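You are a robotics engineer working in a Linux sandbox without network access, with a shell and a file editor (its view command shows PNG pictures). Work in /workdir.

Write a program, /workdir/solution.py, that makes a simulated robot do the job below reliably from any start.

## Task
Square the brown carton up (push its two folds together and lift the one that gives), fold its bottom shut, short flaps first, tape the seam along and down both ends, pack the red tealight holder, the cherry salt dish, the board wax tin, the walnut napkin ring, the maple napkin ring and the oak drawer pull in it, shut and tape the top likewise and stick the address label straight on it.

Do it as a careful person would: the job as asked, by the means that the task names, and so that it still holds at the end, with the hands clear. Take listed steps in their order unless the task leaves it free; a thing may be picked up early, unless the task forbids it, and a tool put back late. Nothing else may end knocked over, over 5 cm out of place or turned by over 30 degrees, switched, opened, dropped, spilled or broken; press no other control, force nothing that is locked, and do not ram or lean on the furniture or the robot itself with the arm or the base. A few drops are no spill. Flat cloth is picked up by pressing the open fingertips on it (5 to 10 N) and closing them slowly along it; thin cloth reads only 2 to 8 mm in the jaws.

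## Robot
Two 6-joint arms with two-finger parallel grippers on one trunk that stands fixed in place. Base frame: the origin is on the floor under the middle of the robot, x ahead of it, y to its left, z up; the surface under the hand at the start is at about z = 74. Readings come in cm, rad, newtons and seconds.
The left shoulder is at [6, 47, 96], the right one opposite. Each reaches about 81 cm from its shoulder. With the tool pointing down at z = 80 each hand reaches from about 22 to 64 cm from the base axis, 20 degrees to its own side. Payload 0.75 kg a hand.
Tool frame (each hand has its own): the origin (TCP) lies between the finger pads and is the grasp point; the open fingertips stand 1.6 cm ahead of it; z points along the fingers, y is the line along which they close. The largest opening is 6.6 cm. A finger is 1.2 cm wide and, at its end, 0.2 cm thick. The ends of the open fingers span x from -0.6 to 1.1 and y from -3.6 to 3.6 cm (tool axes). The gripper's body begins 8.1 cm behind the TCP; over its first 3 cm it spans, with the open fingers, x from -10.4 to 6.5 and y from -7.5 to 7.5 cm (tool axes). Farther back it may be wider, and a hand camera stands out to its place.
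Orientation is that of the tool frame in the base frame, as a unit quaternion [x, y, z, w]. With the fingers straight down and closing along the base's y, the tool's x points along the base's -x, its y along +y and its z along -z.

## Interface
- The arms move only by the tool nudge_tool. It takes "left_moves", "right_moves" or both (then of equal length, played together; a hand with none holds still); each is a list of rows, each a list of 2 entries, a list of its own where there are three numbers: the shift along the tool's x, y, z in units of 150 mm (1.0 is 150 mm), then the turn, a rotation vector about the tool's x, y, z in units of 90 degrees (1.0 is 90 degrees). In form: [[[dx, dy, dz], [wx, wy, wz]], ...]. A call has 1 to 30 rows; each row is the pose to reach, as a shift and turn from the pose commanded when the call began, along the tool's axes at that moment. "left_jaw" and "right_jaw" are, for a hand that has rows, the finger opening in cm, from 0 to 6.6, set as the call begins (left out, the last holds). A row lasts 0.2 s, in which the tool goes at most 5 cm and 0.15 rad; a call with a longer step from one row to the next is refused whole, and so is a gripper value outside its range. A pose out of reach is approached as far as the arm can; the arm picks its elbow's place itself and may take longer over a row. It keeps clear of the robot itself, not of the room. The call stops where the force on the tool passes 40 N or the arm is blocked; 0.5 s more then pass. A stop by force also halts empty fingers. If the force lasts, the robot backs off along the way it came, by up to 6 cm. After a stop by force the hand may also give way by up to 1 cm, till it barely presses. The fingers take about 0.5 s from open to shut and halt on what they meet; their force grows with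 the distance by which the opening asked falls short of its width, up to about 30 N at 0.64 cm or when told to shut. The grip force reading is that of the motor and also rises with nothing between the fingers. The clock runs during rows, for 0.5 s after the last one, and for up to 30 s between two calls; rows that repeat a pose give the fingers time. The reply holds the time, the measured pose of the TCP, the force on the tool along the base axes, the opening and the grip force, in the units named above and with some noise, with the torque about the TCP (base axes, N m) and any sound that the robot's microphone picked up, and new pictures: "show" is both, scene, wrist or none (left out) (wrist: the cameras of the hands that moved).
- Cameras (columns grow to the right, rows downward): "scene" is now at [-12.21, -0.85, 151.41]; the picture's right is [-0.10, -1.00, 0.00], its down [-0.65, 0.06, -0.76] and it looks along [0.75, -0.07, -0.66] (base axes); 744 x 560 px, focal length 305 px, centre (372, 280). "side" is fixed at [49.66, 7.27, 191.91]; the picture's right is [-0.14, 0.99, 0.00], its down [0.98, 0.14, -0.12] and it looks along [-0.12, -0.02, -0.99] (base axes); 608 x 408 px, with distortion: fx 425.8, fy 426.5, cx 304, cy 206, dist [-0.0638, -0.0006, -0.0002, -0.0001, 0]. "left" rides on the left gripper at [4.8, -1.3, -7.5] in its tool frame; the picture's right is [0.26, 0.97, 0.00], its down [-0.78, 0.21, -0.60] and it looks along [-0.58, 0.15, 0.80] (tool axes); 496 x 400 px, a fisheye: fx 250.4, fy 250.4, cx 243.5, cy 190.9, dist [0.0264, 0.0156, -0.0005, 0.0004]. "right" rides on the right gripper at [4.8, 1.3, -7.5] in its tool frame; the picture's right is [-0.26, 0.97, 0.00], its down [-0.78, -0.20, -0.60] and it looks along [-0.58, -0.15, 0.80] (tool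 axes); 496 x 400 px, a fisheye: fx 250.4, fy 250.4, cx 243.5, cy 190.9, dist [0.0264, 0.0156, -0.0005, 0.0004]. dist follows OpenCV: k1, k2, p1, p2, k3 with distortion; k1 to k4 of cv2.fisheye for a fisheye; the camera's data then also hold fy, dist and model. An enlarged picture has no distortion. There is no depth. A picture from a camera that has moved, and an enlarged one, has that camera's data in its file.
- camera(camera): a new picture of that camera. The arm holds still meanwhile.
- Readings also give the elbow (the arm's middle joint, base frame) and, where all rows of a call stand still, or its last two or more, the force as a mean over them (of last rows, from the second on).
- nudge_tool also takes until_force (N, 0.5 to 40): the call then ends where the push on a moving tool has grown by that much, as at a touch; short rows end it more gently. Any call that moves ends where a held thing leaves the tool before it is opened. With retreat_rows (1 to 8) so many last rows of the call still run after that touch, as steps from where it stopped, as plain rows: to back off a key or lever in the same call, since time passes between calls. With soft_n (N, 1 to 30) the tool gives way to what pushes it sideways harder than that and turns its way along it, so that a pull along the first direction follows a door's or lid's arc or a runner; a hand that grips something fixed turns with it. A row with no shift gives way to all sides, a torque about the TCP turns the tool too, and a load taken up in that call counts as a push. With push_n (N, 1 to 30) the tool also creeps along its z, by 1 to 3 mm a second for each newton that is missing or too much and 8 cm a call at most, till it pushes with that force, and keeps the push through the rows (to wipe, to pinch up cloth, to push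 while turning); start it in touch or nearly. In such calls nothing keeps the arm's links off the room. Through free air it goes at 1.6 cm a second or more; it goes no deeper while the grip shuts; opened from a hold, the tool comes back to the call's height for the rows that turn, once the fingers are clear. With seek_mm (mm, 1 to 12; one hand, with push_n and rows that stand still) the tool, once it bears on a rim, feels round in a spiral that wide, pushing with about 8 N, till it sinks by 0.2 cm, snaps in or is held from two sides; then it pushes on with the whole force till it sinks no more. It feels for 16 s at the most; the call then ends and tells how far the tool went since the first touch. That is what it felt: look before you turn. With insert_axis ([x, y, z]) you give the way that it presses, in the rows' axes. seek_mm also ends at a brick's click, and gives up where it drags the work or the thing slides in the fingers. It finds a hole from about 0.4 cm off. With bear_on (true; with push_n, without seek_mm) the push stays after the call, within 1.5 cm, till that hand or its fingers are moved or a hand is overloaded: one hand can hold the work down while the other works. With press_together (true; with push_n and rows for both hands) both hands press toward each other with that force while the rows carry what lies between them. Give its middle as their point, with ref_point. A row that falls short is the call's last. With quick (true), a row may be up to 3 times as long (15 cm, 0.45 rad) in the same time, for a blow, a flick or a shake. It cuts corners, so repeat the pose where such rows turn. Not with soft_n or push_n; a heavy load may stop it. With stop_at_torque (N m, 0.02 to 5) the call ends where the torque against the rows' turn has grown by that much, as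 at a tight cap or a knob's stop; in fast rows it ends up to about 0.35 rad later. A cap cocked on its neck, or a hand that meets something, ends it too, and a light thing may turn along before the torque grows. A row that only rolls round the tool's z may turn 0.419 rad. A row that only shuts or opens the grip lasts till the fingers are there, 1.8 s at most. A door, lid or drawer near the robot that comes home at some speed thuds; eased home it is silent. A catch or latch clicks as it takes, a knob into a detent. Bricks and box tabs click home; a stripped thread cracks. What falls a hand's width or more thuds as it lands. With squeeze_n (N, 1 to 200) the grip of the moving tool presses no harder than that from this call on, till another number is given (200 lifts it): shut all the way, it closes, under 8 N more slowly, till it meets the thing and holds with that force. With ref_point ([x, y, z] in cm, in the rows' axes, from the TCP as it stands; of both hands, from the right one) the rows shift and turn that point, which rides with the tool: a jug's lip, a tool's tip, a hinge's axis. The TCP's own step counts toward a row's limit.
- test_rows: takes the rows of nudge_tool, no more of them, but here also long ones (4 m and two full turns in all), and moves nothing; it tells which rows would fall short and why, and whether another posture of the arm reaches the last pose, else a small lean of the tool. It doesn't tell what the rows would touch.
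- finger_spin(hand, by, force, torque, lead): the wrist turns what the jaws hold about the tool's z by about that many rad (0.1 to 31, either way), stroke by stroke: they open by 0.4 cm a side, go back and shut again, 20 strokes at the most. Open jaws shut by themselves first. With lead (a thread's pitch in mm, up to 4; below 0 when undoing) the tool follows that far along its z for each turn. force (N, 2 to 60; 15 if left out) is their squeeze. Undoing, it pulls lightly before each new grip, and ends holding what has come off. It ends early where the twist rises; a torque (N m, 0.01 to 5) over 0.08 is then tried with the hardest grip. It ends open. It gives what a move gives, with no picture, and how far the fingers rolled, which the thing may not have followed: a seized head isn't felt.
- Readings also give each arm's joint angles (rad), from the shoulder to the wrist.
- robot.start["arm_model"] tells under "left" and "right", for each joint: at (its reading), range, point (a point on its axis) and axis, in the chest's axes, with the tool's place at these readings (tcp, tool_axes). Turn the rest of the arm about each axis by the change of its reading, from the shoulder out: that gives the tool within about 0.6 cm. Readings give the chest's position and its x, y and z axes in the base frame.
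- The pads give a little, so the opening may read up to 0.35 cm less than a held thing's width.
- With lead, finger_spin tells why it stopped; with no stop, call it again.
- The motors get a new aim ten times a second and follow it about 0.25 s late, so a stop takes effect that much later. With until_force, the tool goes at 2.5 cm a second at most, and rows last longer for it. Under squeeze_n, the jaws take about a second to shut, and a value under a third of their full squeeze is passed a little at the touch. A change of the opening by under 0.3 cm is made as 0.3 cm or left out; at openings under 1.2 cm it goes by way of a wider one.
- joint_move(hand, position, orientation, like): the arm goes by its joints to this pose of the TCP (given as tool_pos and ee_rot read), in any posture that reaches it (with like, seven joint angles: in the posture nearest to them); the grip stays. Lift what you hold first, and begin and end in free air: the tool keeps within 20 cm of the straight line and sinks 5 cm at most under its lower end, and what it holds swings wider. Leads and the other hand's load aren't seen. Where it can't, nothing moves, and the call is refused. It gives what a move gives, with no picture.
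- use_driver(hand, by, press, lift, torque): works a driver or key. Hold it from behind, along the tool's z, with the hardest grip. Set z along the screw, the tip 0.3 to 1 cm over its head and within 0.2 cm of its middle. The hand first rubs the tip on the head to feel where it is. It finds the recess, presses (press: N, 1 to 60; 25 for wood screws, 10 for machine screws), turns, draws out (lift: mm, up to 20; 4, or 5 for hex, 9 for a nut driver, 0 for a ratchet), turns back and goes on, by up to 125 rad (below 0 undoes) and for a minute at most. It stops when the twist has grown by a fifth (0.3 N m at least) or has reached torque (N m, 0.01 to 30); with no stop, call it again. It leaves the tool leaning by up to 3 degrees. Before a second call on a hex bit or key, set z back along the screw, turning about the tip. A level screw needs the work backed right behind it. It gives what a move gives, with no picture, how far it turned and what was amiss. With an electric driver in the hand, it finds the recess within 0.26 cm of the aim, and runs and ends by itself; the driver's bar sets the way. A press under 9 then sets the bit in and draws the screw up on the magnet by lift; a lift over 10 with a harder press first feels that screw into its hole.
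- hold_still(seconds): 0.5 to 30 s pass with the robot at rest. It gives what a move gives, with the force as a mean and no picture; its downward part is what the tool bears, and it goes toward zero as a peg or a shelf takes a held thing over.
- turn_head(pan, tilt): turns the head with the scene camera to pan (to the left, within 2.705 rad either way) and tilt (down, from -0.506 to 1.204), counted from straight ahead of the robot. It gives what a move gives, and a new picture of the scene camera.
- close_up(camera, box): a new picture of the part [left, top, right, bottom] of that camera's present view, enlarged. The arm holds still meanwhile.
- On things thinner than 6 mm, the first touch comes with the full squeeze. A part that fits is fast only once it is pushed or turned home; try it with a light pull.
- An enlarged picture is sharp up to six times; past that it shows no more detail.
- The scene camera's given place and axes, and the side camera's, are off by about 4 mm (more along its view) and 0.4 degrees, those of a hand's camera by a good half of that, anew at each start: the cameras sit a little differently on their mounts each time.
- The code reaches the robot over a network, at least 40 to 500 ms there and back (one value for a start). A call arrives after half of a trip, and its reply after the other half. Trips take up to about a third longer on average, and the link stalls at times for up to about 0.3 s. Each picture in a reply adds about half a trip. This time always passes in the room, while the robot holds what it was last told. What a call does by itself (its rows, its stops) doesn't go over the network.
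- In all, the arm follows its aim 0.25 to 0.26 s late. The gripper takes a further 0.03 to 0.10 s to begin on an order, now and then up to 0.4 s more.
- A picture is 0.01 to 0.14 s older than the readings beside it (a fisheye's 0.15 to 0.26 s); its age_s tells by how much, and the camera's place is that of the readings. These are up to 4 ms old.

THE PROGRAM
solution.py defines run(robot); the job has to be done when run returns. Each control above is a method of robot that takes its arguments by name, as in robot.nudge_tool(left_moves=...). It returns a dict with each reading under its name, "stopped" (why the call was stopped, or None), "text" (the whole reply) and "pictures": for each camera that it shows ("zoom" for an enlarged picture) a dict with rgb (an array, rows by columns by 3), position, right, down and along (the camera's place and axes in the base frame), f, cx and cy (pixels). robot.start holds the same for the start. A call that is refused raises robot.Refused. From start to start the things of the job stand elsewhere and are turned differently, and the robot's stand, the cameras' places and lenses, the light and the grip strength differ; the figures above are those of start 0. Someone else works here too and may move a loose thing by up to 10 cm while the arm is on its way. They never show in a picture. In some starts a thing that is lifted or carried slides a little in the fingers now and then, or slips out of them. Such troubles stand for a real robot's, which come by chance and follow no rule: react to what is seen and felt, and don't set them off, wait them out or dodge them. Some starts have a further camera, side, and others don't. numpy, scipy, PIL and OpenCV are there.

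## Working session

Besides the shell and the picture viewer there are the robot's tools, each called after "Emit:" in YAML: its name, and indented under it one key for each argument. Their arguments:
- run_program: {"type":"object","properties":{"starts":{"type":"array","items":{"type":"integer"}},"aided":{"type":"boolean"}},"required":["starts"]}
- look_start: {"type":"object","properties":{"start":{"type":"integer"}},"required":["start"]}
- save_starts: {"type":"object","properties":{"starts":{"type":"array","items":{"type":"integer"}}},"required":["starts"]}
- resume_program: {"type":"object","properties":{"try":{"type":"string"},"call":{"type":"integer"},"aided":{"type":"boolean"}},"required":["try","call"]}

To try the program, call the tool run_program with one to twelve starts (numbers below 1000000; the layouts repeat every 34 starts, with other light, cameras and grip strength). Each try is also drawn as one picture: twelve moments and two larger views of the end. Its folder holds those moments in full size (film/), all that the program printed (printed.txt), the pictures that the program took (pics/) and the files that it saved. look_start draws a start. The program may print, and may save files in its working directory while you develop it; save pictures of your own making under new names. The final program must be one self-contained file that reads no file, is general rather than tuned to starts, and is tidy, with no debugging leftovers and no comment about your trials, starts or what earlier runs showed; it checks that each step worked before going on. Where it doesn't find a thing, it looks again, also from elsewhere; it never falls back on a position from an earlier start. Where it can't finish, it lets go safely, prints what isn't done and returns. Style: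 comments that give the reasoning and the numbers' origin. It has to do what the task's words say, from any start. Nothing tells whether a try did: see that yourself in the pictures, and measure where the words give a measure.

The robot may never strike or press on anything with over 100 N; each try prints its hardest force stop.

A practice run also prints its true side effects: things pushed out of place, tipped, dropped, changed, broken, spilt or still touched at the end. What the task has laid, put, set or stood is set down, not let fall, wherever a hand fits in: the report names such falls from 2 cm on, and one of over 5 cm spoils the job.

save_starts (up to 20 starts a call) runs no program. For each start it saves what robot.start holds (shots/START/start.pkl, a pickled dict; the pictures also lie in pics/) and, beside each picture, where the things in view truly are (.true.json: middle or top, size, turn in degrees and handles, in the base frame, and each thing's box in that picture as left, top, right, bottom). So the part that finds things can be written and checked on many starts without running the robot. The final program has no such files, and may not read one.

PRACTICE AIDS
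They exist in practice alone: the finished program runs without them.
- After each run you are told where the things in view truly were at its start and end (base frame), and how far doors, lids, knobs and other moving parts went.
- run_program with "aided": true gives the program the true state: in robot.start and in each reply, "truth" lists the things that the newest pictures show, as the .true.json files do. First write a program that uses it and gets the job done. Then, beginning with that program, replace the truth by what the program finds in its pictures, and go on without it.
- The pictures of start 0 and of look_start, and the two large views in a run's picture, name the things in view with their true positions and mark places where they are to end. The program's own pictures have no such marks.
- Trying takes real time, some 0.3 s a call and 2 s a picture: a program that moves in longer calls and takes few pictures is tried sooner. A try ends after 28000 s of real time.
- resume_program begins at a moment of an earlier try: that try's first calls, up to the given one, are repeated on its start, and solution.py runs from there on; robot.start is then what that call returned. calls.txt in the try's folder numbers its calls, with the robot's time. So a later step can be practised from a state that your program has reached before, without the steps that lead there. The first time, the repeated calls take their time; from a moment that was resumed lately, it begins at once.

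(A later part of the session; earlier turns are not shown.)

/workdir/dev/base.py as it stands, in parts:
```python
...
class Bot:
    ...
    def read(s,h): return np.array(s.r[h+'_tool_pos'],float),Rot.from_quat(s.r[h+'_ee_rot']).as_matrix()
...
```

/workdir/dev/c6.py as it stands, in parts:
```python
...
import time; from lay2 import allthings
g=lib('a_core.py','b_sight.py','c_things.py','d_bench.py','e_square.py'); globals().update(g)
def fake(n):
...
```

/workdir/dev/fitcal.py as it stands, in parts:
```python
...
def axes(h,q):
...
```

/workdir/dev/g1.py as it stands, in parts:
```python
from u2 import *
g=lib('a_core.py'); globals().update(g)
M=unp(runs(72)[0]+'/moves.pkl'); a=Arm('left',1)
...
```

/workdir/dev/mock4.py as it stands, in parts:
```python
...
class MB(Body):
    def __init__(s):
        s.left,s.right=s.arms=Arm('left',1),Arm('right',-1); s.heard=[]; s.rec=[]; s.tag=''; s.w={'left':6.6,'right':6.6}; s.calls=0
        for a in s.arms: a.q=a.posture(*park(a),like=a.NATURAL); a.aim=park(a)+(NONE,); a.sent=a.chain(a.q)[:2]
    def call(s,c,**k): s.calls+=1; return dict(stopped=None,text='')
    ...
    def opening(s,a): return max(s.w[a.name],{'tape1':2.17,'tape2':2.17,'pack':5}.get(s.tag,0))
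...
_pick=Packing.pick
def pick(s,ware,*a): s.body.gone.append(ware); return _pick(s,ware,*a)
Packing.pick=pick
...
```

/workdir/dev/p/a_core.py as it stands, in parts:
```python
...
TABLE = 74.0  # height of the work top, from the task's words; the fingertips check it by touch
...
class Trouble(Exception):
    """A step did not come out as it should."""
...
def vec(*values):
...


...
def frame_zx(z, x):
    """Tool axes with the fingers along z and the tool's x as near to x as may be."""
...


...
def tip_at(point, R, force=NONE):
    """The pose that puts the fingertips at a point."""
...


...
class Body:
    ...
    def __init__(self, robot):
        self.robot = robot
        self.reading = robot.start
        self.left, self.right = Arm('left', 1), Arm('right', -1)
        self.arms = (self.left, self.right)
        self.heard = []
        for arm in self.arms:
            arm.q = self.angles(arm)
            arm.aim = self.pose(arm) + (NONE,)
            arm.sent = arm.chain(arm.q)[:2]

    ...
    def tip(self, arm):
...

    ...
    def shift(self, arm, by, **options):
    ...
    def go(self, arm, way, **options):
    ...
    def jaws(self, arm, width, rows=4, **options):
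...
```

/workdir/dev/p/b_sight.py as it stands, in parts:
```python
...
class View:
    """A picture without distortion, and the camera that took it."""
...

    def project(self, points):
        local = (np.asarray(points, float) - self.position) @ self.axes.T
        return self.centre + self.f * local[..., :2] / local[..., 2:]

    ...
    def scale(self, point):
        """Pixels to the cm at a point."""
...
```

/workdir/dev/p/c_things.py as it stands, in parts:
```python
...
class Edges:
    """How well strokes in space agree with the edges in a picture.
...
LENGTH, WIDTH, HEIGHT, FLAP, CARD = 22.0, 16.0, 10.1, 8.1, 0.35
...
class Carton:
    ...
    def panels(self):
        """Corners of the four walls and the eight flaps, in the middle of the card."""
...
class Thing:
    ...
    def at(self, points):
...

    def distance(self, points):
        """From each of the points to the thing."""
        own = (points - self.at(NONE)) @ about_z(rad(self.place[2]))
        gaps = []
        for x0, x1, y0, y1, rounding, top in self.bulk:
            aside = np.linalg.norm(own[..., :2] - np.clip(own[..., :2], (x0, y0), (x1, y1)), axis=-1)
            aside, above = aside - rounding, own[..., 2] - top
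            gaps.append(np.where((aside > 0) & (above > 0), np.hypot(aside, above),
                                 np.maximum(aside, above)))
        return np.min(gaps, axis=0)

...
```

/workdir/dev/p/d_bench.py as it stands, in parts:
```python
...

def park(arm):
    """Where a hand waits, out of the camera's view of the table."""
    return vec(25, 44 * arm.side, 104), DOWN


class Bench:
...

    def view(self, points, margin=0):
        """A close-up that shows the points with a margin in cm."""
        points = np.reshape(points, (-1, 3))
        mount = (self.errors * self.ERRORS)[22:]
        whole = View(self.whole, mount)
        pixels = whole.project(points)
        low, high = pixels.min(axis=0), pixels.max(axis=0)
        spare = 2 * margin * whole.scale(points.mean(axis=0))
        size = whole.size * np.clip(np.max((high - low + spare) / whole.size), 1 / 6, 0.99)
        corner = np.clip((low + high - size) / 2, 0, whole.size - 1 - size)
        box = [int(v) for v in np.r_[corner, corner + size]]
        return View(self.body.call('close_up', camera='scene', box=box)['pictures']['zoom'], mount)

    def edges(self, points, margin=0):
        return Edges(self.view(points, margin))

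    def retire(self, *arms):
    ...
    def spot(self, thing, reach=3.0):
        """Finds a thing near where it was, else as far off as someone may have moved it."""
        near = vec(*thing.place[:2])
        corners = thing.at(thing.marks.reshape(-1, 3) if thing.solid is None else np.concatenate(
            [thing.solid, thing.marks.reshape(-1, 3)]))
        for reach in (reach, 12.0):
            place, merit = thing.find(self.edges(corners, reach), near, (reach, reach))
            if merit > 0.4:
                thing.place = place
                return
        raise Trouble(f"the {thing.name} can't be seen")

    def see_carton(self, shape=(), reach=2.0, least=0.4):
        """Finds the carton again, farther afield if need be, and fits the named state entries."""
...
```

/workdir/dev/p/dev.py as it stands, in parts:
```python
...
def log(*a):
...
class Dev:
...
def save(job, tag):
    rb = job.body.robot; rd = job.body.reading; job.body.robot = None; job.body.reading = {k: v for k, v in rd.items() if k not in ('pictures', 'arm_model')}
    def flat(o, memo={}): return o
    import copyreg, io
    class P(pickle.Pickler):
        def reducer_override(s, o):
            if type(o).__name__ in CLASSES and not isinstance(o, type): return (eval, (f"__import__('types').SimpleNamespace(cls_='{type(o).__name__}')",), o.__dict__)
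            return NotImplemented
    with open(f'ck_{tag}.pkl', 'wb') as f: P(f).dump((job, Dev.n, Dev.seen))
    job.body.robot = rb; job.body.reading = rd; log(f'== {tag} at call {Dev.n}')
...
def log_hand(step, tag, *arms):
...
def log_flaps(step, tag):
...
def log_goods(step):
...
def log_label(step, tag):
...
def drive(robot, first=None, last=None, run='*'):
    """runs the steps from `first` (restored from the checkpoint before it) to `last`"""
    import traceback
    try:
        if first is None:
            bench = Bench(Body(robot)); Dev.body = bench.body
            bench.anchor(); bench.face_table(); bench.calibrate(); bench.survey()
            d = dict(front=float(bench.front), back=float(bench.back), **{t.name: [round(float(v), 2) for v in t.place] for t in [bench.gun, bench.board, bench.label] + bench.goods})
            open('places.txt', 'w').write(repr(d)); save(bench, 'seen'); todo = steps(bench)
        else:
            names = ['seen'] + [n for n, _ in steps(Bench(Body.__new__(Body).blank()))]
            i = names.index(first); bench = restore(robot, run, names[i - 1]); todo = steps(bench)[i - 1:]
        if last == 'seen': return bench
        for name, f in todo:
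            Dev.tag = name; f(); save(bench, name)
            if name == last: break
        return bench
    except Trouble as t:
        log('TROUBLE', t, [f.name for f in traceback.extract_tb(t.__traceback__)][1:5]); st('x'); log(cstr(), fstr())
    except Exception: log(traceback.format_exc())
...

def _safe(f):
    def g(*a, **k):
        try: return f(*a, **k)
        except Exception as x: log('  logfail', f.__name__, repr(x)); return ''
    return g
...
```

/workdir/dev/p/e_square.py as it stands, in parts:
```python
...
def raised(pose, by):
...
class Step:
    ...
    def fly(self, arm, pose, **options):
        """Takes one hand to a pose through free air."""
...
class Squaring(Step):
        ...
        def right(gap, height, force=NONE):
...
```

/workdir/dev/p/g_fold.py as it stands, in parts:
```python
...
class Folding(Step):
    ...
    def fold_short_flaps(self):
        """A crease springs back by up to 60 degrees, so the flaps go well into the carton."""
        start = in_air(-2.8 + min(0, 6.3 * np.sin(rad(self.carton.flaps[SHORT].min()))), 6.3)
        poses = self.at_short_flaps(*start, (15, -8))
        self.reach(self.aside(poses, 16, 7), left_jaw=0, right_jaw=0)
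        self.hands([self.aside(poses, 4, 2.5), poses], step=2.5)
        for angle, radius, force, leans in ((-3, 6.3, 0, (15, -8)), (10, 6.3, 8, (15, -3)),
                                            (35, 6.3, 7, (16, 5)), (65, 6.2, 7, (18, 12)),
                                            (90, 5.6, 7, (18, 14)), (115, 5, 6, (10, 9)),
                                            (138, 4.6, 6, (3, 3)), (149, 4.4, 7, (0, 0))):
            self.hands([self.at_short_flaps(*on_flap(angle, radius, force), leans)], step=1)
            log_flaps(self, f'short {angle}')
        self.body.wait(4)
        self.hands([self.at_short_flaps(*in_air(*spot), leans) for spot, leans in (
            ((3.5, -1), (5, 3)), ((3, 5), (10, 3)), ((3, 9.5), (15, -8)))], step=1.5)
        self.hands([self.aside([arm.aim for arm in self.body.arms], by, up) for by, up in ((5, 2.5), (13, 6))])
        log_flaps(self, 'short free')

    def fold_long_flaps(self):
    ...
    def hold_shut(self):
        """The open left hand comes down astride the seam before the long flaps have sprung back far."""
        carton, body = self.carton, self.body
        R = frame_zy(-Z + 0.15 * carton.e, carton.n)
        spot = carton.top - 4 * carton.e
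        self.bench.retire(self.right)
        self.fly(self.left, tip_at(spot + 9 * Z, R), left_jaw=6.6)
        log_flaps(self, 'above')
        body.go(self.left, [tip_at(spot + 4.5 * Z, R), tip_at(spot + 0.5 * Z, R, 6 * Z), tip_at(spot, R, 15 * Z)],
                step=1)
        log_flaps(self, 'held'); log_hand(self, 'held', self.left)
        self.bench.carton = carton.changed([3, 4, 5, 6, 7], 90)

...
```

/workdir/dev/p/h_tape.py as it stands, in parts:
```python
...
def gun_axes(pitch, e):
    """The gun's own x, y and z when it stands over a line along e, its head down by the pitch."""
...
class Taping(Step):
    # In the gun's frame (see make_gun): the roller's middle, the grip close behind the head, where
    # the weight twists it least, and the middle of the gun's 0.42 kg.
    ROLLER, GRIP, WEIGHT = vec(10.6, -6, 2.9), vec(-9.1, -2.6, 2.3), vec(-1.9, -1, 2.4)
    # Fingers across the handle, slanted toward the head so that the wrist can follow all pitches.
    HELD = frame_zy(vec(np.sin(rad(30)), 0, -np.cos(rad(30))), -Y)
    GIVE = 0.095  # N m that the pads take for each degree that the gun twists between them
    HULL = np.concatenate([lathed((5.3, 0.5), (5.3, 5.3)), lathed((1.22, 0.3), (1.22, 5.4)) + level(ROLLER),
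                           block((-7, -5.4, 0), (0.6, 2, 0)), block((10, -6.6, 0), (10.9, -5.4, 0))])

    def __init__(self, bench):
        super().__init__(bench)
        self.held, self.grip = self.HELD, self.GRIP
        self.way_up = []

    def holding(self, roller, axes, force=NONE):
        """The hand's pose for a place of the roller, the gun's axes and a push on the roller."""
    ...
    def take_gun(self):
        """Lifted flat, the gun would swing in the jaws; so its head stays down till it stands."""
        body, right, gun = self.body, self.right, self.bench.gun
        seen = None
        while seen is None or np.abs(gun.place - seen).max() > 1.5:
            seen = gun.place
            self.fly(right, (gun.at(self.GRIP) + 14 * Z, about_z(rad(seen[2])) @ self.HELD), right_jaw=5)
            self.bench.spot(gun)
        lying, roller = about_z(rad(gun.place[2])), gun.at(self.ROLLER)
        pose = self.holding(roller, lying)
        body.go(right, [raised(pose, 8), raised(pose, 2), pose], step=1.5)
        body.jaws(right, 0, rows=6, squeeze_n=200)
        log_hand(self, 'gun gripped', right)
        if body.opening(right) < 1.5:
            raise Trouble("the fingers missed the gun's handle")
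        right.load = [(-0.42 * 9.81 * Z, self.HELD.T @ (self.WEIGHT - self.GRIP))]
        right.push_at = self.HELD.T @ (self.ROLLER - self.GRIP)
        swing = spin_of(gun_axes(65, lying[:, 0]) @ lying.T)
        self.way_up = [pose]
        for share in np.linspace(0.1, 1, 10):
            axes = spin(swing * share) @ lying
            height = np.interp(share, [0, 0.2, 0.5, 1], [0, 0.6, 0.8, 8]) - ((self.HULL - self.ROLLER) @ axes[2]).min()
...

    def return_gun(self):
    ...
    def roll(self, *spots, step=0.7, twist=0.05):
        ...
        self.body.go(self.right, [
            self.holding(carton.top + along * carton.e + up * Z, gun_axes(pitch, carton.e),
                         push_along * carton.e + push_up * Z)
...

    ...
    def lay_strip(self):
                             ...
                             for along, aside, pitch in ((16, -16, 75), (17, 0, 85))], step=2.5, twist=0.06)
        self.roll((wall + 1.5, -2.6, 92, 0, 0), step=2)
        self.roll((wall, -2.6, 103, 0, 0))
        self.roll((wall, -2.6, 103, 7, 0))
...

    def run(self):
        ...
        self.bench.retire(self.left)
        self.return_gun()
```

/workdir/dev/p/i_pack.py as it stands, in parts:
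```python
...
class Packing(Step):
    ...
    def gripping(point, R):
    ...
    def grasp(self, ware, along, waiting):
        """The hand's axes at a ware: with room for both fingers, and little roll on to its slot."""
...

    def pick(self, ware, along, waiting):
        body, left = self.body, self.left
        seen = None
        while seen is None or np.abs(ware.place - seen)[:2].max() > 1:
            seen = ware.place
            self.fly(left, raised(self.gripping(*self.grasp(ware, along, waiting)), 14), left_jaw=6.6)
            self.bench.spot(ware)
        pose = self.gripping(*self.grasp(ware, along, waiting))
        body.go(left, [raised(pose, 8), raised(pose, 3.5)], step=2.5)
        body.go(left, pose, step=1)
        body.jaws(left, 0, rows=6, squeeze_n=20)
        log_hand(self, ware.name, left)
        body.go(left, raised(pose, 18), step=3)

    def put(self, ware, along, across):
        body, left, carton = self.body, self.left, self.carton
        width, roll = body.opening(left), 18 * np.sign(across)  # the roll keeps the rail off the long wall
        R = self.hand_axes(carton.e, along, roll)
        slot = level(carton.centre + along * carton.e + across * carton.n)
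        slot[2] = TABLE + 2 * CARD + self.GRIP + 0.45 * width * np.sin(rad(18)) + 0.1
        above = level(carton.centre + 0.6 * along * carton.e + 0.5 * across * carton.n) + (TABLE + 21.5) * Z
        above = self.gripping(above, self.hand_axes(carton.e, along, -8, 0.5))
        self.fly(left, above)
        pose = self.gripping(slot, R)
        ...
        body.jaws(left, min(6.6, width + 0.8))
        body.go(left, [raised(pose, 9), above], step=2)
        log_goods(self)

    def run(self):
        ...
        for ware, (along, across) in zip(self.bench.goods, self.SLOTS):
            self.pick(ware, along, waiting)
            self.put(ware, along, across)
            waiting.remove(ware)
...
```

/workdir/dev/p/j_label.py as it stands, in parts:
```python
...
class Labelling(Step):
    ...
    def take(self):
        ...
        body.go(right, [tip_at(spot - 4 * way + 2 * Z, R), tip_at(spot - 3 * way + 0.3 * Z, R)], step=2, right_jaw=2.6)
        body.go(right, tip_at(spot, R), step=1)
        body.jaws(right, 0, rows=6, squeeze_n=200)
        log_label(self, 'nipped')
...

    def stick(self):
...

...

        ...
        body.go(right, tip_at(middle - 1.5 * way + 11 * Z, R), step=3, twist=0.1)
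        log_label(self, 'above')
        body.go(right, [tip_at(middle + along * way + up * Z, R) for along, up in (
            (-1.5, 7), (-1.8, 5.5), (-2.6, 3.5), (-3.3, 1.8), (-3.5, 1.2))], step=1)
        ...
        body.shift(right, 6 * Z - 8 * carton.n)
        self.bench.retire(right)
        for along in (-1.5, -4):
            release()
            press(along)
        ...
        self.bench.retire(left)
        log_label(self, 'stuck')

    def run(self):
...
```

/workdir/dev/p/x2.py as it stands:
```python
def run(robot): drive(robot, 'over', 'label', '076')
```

```bash
cd /workdir/dev/p; python3 - <<'E'
def sub(f,a,b):
    s=open(f).read(); assert a in s,(f,a); open(f,'w').write(s.replace(a,b))
sub('d_bench.py','''    def view(self, points, margin=0):
        """A close-up that shows the points with a margin in cm."""
        points = np.reshape(points, (-1, 3))
        mount = (self.errors * self.ERRORS)[22:]
        whole = View(self.whole, mount)
        pixels = whole.project(points)
        low, high = pixels.min(axis=0), pixels.max(axis=0)
        spare = 2 * margin * whole.scale(points.mean(axis=0))
        size = whole.size * np.clip(np.max((high - low + spare) / whole.size), 1 / 6, 0.99)
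        corner = np.clip((low + high - size) / 2, 0, whole.size - 1 - size)
        box = [int(v) for v in np.r_[corner, corner + size]]
        return View(self.body.call('close_up', camera='scene', box=box)['pictures']['zoom'], mount)

    def edges(self, points, margin=0):
        return Edges(self.view(points, margin))
''','''    def close_up(self, camera, size, pixels, spare):
        low, high = pixels.min(axis=0), pixels.max(axis=0)
        part = size * np.clip(np.max((high - low + 2 * spare) / size), 1 / 6, 0.99)
        corner = np.clip((low + high - part) / 2, 0, size - 1 - part)
        box = [int(v) for v in np.r_[corner, corner + part]]
        return self.body.call('close_up', camera=camera, box=box)['pictures']['zoom']

    def view(self, points, margin=0):
        """A close-up by the scene camera that shows the points with a margin in cm."""
        points = np.reshape(points, (-1, 3))
        mount = (self.errors * self.ERRORS)[22:]
        whole = View(self.whole, mount)
        spare = margin * whole.scale(points.mean(axis=0))
        return View(self.close_up('scene', whole.size, whole.project(points), spare), mount)

    def hand_view(self, arm, points, margin=0):
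        """Likewise by a hand's camera, a fisheye: its pixels grow with the angle from its axis."""
        start, (p, R) = self.body.start, self.body.pose(arm)
        whole = View(start['pictures'][arm.name]).carried(read_pose(start, arm), (p, R))
        local = (np.reshape(points, (-1, 3)) - whole.position) @ whole.axes.T
        aside = np.linalg.norm(local[:, :2], axis=1, keepdims=True)
        pixels = whole.centre + whole.f * np.arctan2(aside, local[:, 2:]) * local[:, :2] / aside
        spare = margin * whole.f / np.linalg.norm(local.mean(axis=0))
        picture = self.close_up(arm.name, whole.size, pixels, spare)
        return View(picture).carried(read_pose(self.body.reading, arm), (p, R))

    def edges(self, points, margin=0):
        return Edges(self.view(points, margin))
''')
sub('d_bench.py','''def park(arm):''','''def read_pose(reading, arm):
    return (vec(*reading[arm.name + '_tool_pos']),
            Rotation.from_quat(reading[arm.name + '_ee_rot']).as_matrix())


def park(arm):''')
sub('d_bench.py','''        corners = thing.at(thing.marks.reshape(-1, 3) if thing.solid is None else np.concatenate(
            [thing.solid, thing.marks.reshape(-1, 3)]))
''','''        corners = thing.points()
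''')
sub('c_things.py','''    def distance(self, points):''','''    def points(self):
        marks = self.marks.reshape(-1, 3)
        return self.at(marks if self.solid is None else np.concatenate([self.solid, marks]))

    def distance(self, points):''')
sub('b_sight.py','''    def project(self, points):''','''    def carried(self, read, true):
        """Moves the camera along with a hand, from that hand's read pose to its true one."""
        R = true[1] @ read[1].T
        self.position, self.axes = true[0] + R @ (self.position - read[0]), self.axes @ R.T
        return self

    def project(self, points):''')
sub('a_core.py','        self.reading = robot.start\n','        self.reading = self.start = robot.start\n')
# pack
s=open('i_pack.py').read()
a=s.index("    def pick("); b=s.index("    def put(")
s=s[:a]+'''    def pick(self, ware, along, waiting):
        """Tells whether the ware is in the hand and lifted."""
        body, left = self.body, self.left
        seen = None
        while seen is None or np.abs(ware.place - seen)[:2].max() > 1:
            seen = ware.place
            self.fly(left, raised(self.gripping(*self.grasp(ware, along, waiting)), 14), left_jaw=6.6)
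            self.bench.spot(ware)
        pose = self.gripping(*self.grasp(ware, along, waiting))
        body.go(left, [raised(pose, 8), raised(pose, 3.7)], step=2.5)
        log_shot(self, 'ware ' + ware.name, left, ware.points(), 3)
        body.go(left, pose, step=1)
        body.jaws(left, 0, rows=6, squeeze_n=20)
        log_hand(self, ware.name, left)
        # The pads give, so the opening reads up to 0.35 cm less than the ware's width.
        if abs(body.opening(left) + 0.2 - np.ptp(ware.solid[:, 0])) > 0.5:
            body.jaws(left, 6.6)
            body.go(left, raised(pose, 14), step=2)
            return False
        body.go(left, raised(pose, 18), step=3)
        return True

'''+s[b:]
s=s.replace('''            self.pick(ware, along, waiting)
''','''            if not any(self.pick(ware, along, waiting) for _ in range(4)):
                raise Trouble(f"the {ware.name} couldn't be picked up")
''')
s=s.replace("slot[2] = TABLE + 2 * CARD + self.GRIP","slot[2] = TABLE + CARD * (2 if along else 1.2) + self.GRIP")
s=s.replace('''        body.go(left, [raised(pose, 9), above], step=2)
        log_goods(self)''','''        body.go(left, [raised(pose, 9), above], step=2)
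        log_shot(self, 'packed ' + ware.name, left, slot, 6)
        log_goods(self)''')
open('i_pack.py','w').write(s)
sub('h_tape.py','''        body.go(right, [raised(pose, 8), raised(pose, 2), pose], step=1.5)
''','''        body.go(right, [raised(pose, 8), raised(pose, 4.5)], step=1.5)
        log_shot(self, 'gun', right, gun.at(gun.solid), 3)
        body.go(right, pose, step=1.5)
''')
sub('h_tape.py','''        self.bench.retire(right)

    def roll''','''
    def inspect(self):
        carton = self.carton
        far = carton.top + LENGTH / 2 * carton.e - 3 * Z
        pose = far + 6 * carton.e - 3 * carton.n + 6 * Z, frame_zx(-0.9 * Z + 0.4 * carton.n, carton.e)
        self.fly(self.right, (pose[0] - 10 * carton.n + 4 * Z, pose[1]), right_jaw=6.6)
        self.body.go(self.right, pose)
        log_shot(self, 'far leg', self.right, far, 6)
        self.body.shift(self.right, 4 * Z - 10 * carton.n)
        self.bench.retire(self.right)
        self.bench.see_carton()

    def roll''')
sub('h_tape.py','''        self.return_gun()
''','''        self.return_gun()
        self.inspect()
''')
sub('h_tape.py','''        self.roll((wall + 1.5, -2.6, 92, 0, 0), step=2)
''','''        log_shot(self, 'gun in hand', None, self.right.aim[0] + self.right.aim[1] @ self.right.push_at + 8 * Z, 14)
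        self.roll((wall + 1.5, -2.6, 92, 0, 0), step=2)
''')
sub('h_tape.py',"self.holding(carton.top + along * carton.e + up * Z, gun_axes(pitch, carton.e),","self.holding(carton.top + along * carton.e - self.SAG * carton.n + up * Z, gun_axes(pitch, carton.e),")
sub('h_tape.py',"    GIVE = 0.095","    SAG = 0.6  # the gun's weight tilts it in the jaws, which takes the roller this far to the left\n    GIVE = 0.095")
sub('g_fold.py',"        log_flaps(self, 'short free')\n","        log_shot(self, 'short free', None, self.carton.panels(), 2)\n        log_flaps(self, 'short free')\n")
sub('g_fold.py',"        log_flaps(self, 'held'); log_hand","        log_shot(self, 'held', None, self.carton.panels(), 2); log_flaps(self, 'held'); log_hand")
sub('j_label.py',"        body.go(right, tip_at(spot, R), step=1)\n","        log_shot(self, 'label near', None, label.points(), 3)\n        body.go(right, tip_at(spot, R), step=1)\n")
sub('j_label.py',"        log_label(self, 'above')\n","        log_shot(self, 'label above', None, body.tip(right) + 4 * way, 7)\n        log_label(self, 'above')\n")
sub('j_label.py',"        log_label(self, 'stuck')\n","        log_shot(self, 'label stuck', None, middle, 10)\n        log_label(self, 'stuck')\n")
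sub('dev.py','def _safe(f):','''def log_shot(step, tag, arm, points, margin):
    v = step.bench.view(points, margin) if arm is None else step.bench.hand_view(arm, points, margin)
    with open('views.pkl', 'ab') as f:
        pickle.dump(dict(n=Dev.n, tag=tag, step=Dev.tag, rgb=v.rgb.astype(np.uint8), position=v.position, right=v.axes[0], down=v.axes[1], along=v.axes[2], f=v.f, cx=v.centre[0], cy=v.centre[1], truth=dict(Dev.seen),
                         carton=(step.carton.state, step.carton.height), places={t.name: t.place for t in step.bench.goods + [step.bench.gun, step.bench.label]}, poses=[step.body.pose(a) for a in step.body.arms]), f)
def _safe(f):''')
sub('dev.py',"""    rb = job.body.robot;""","""    st0 = job.body.start; job.body.start = {k: v for k, v in st0.items() if k != 'arm_model'}
    rb = job.body.robot;""")
sub('dev.py',"""        log('TROUBLE', t,""","""        log('TROUBLE', f'[{Dev.n}]', t,""")
E
echo "def run(robot): drive(robot)" > x2.py; ./mk [a-w]_*.py dev.py x2.py; cd ..; sed -i 's/s.heard=\[\]; s.rec=\[\]/s.heard=[]; s.held=5; s.rec=[]/; s/{.tape1.:2.17,.tape2.:2.17,.pack.:5}/{"tape1":2.17,"tape2":2.17,"pack":s.held}/; s/def pick(s,ware,\*a): /def pick(s,ware,*a): s.body.held=np.ptp(ware.solid[:,0]); /' mock4.py; OMP_NUM_THREADS=1 python3 mock4.py 0 5 27
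```

```text
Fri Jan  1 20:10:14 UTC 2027
0 [36, 0, -30, 38, 0, -21, 36, 0, -30] 
5 [36, 0, -30, 38, 0, -21, 36, 0, -30] 
27 [36, 0, -30, 38, 0, -21, 36, 0, -30] 
```

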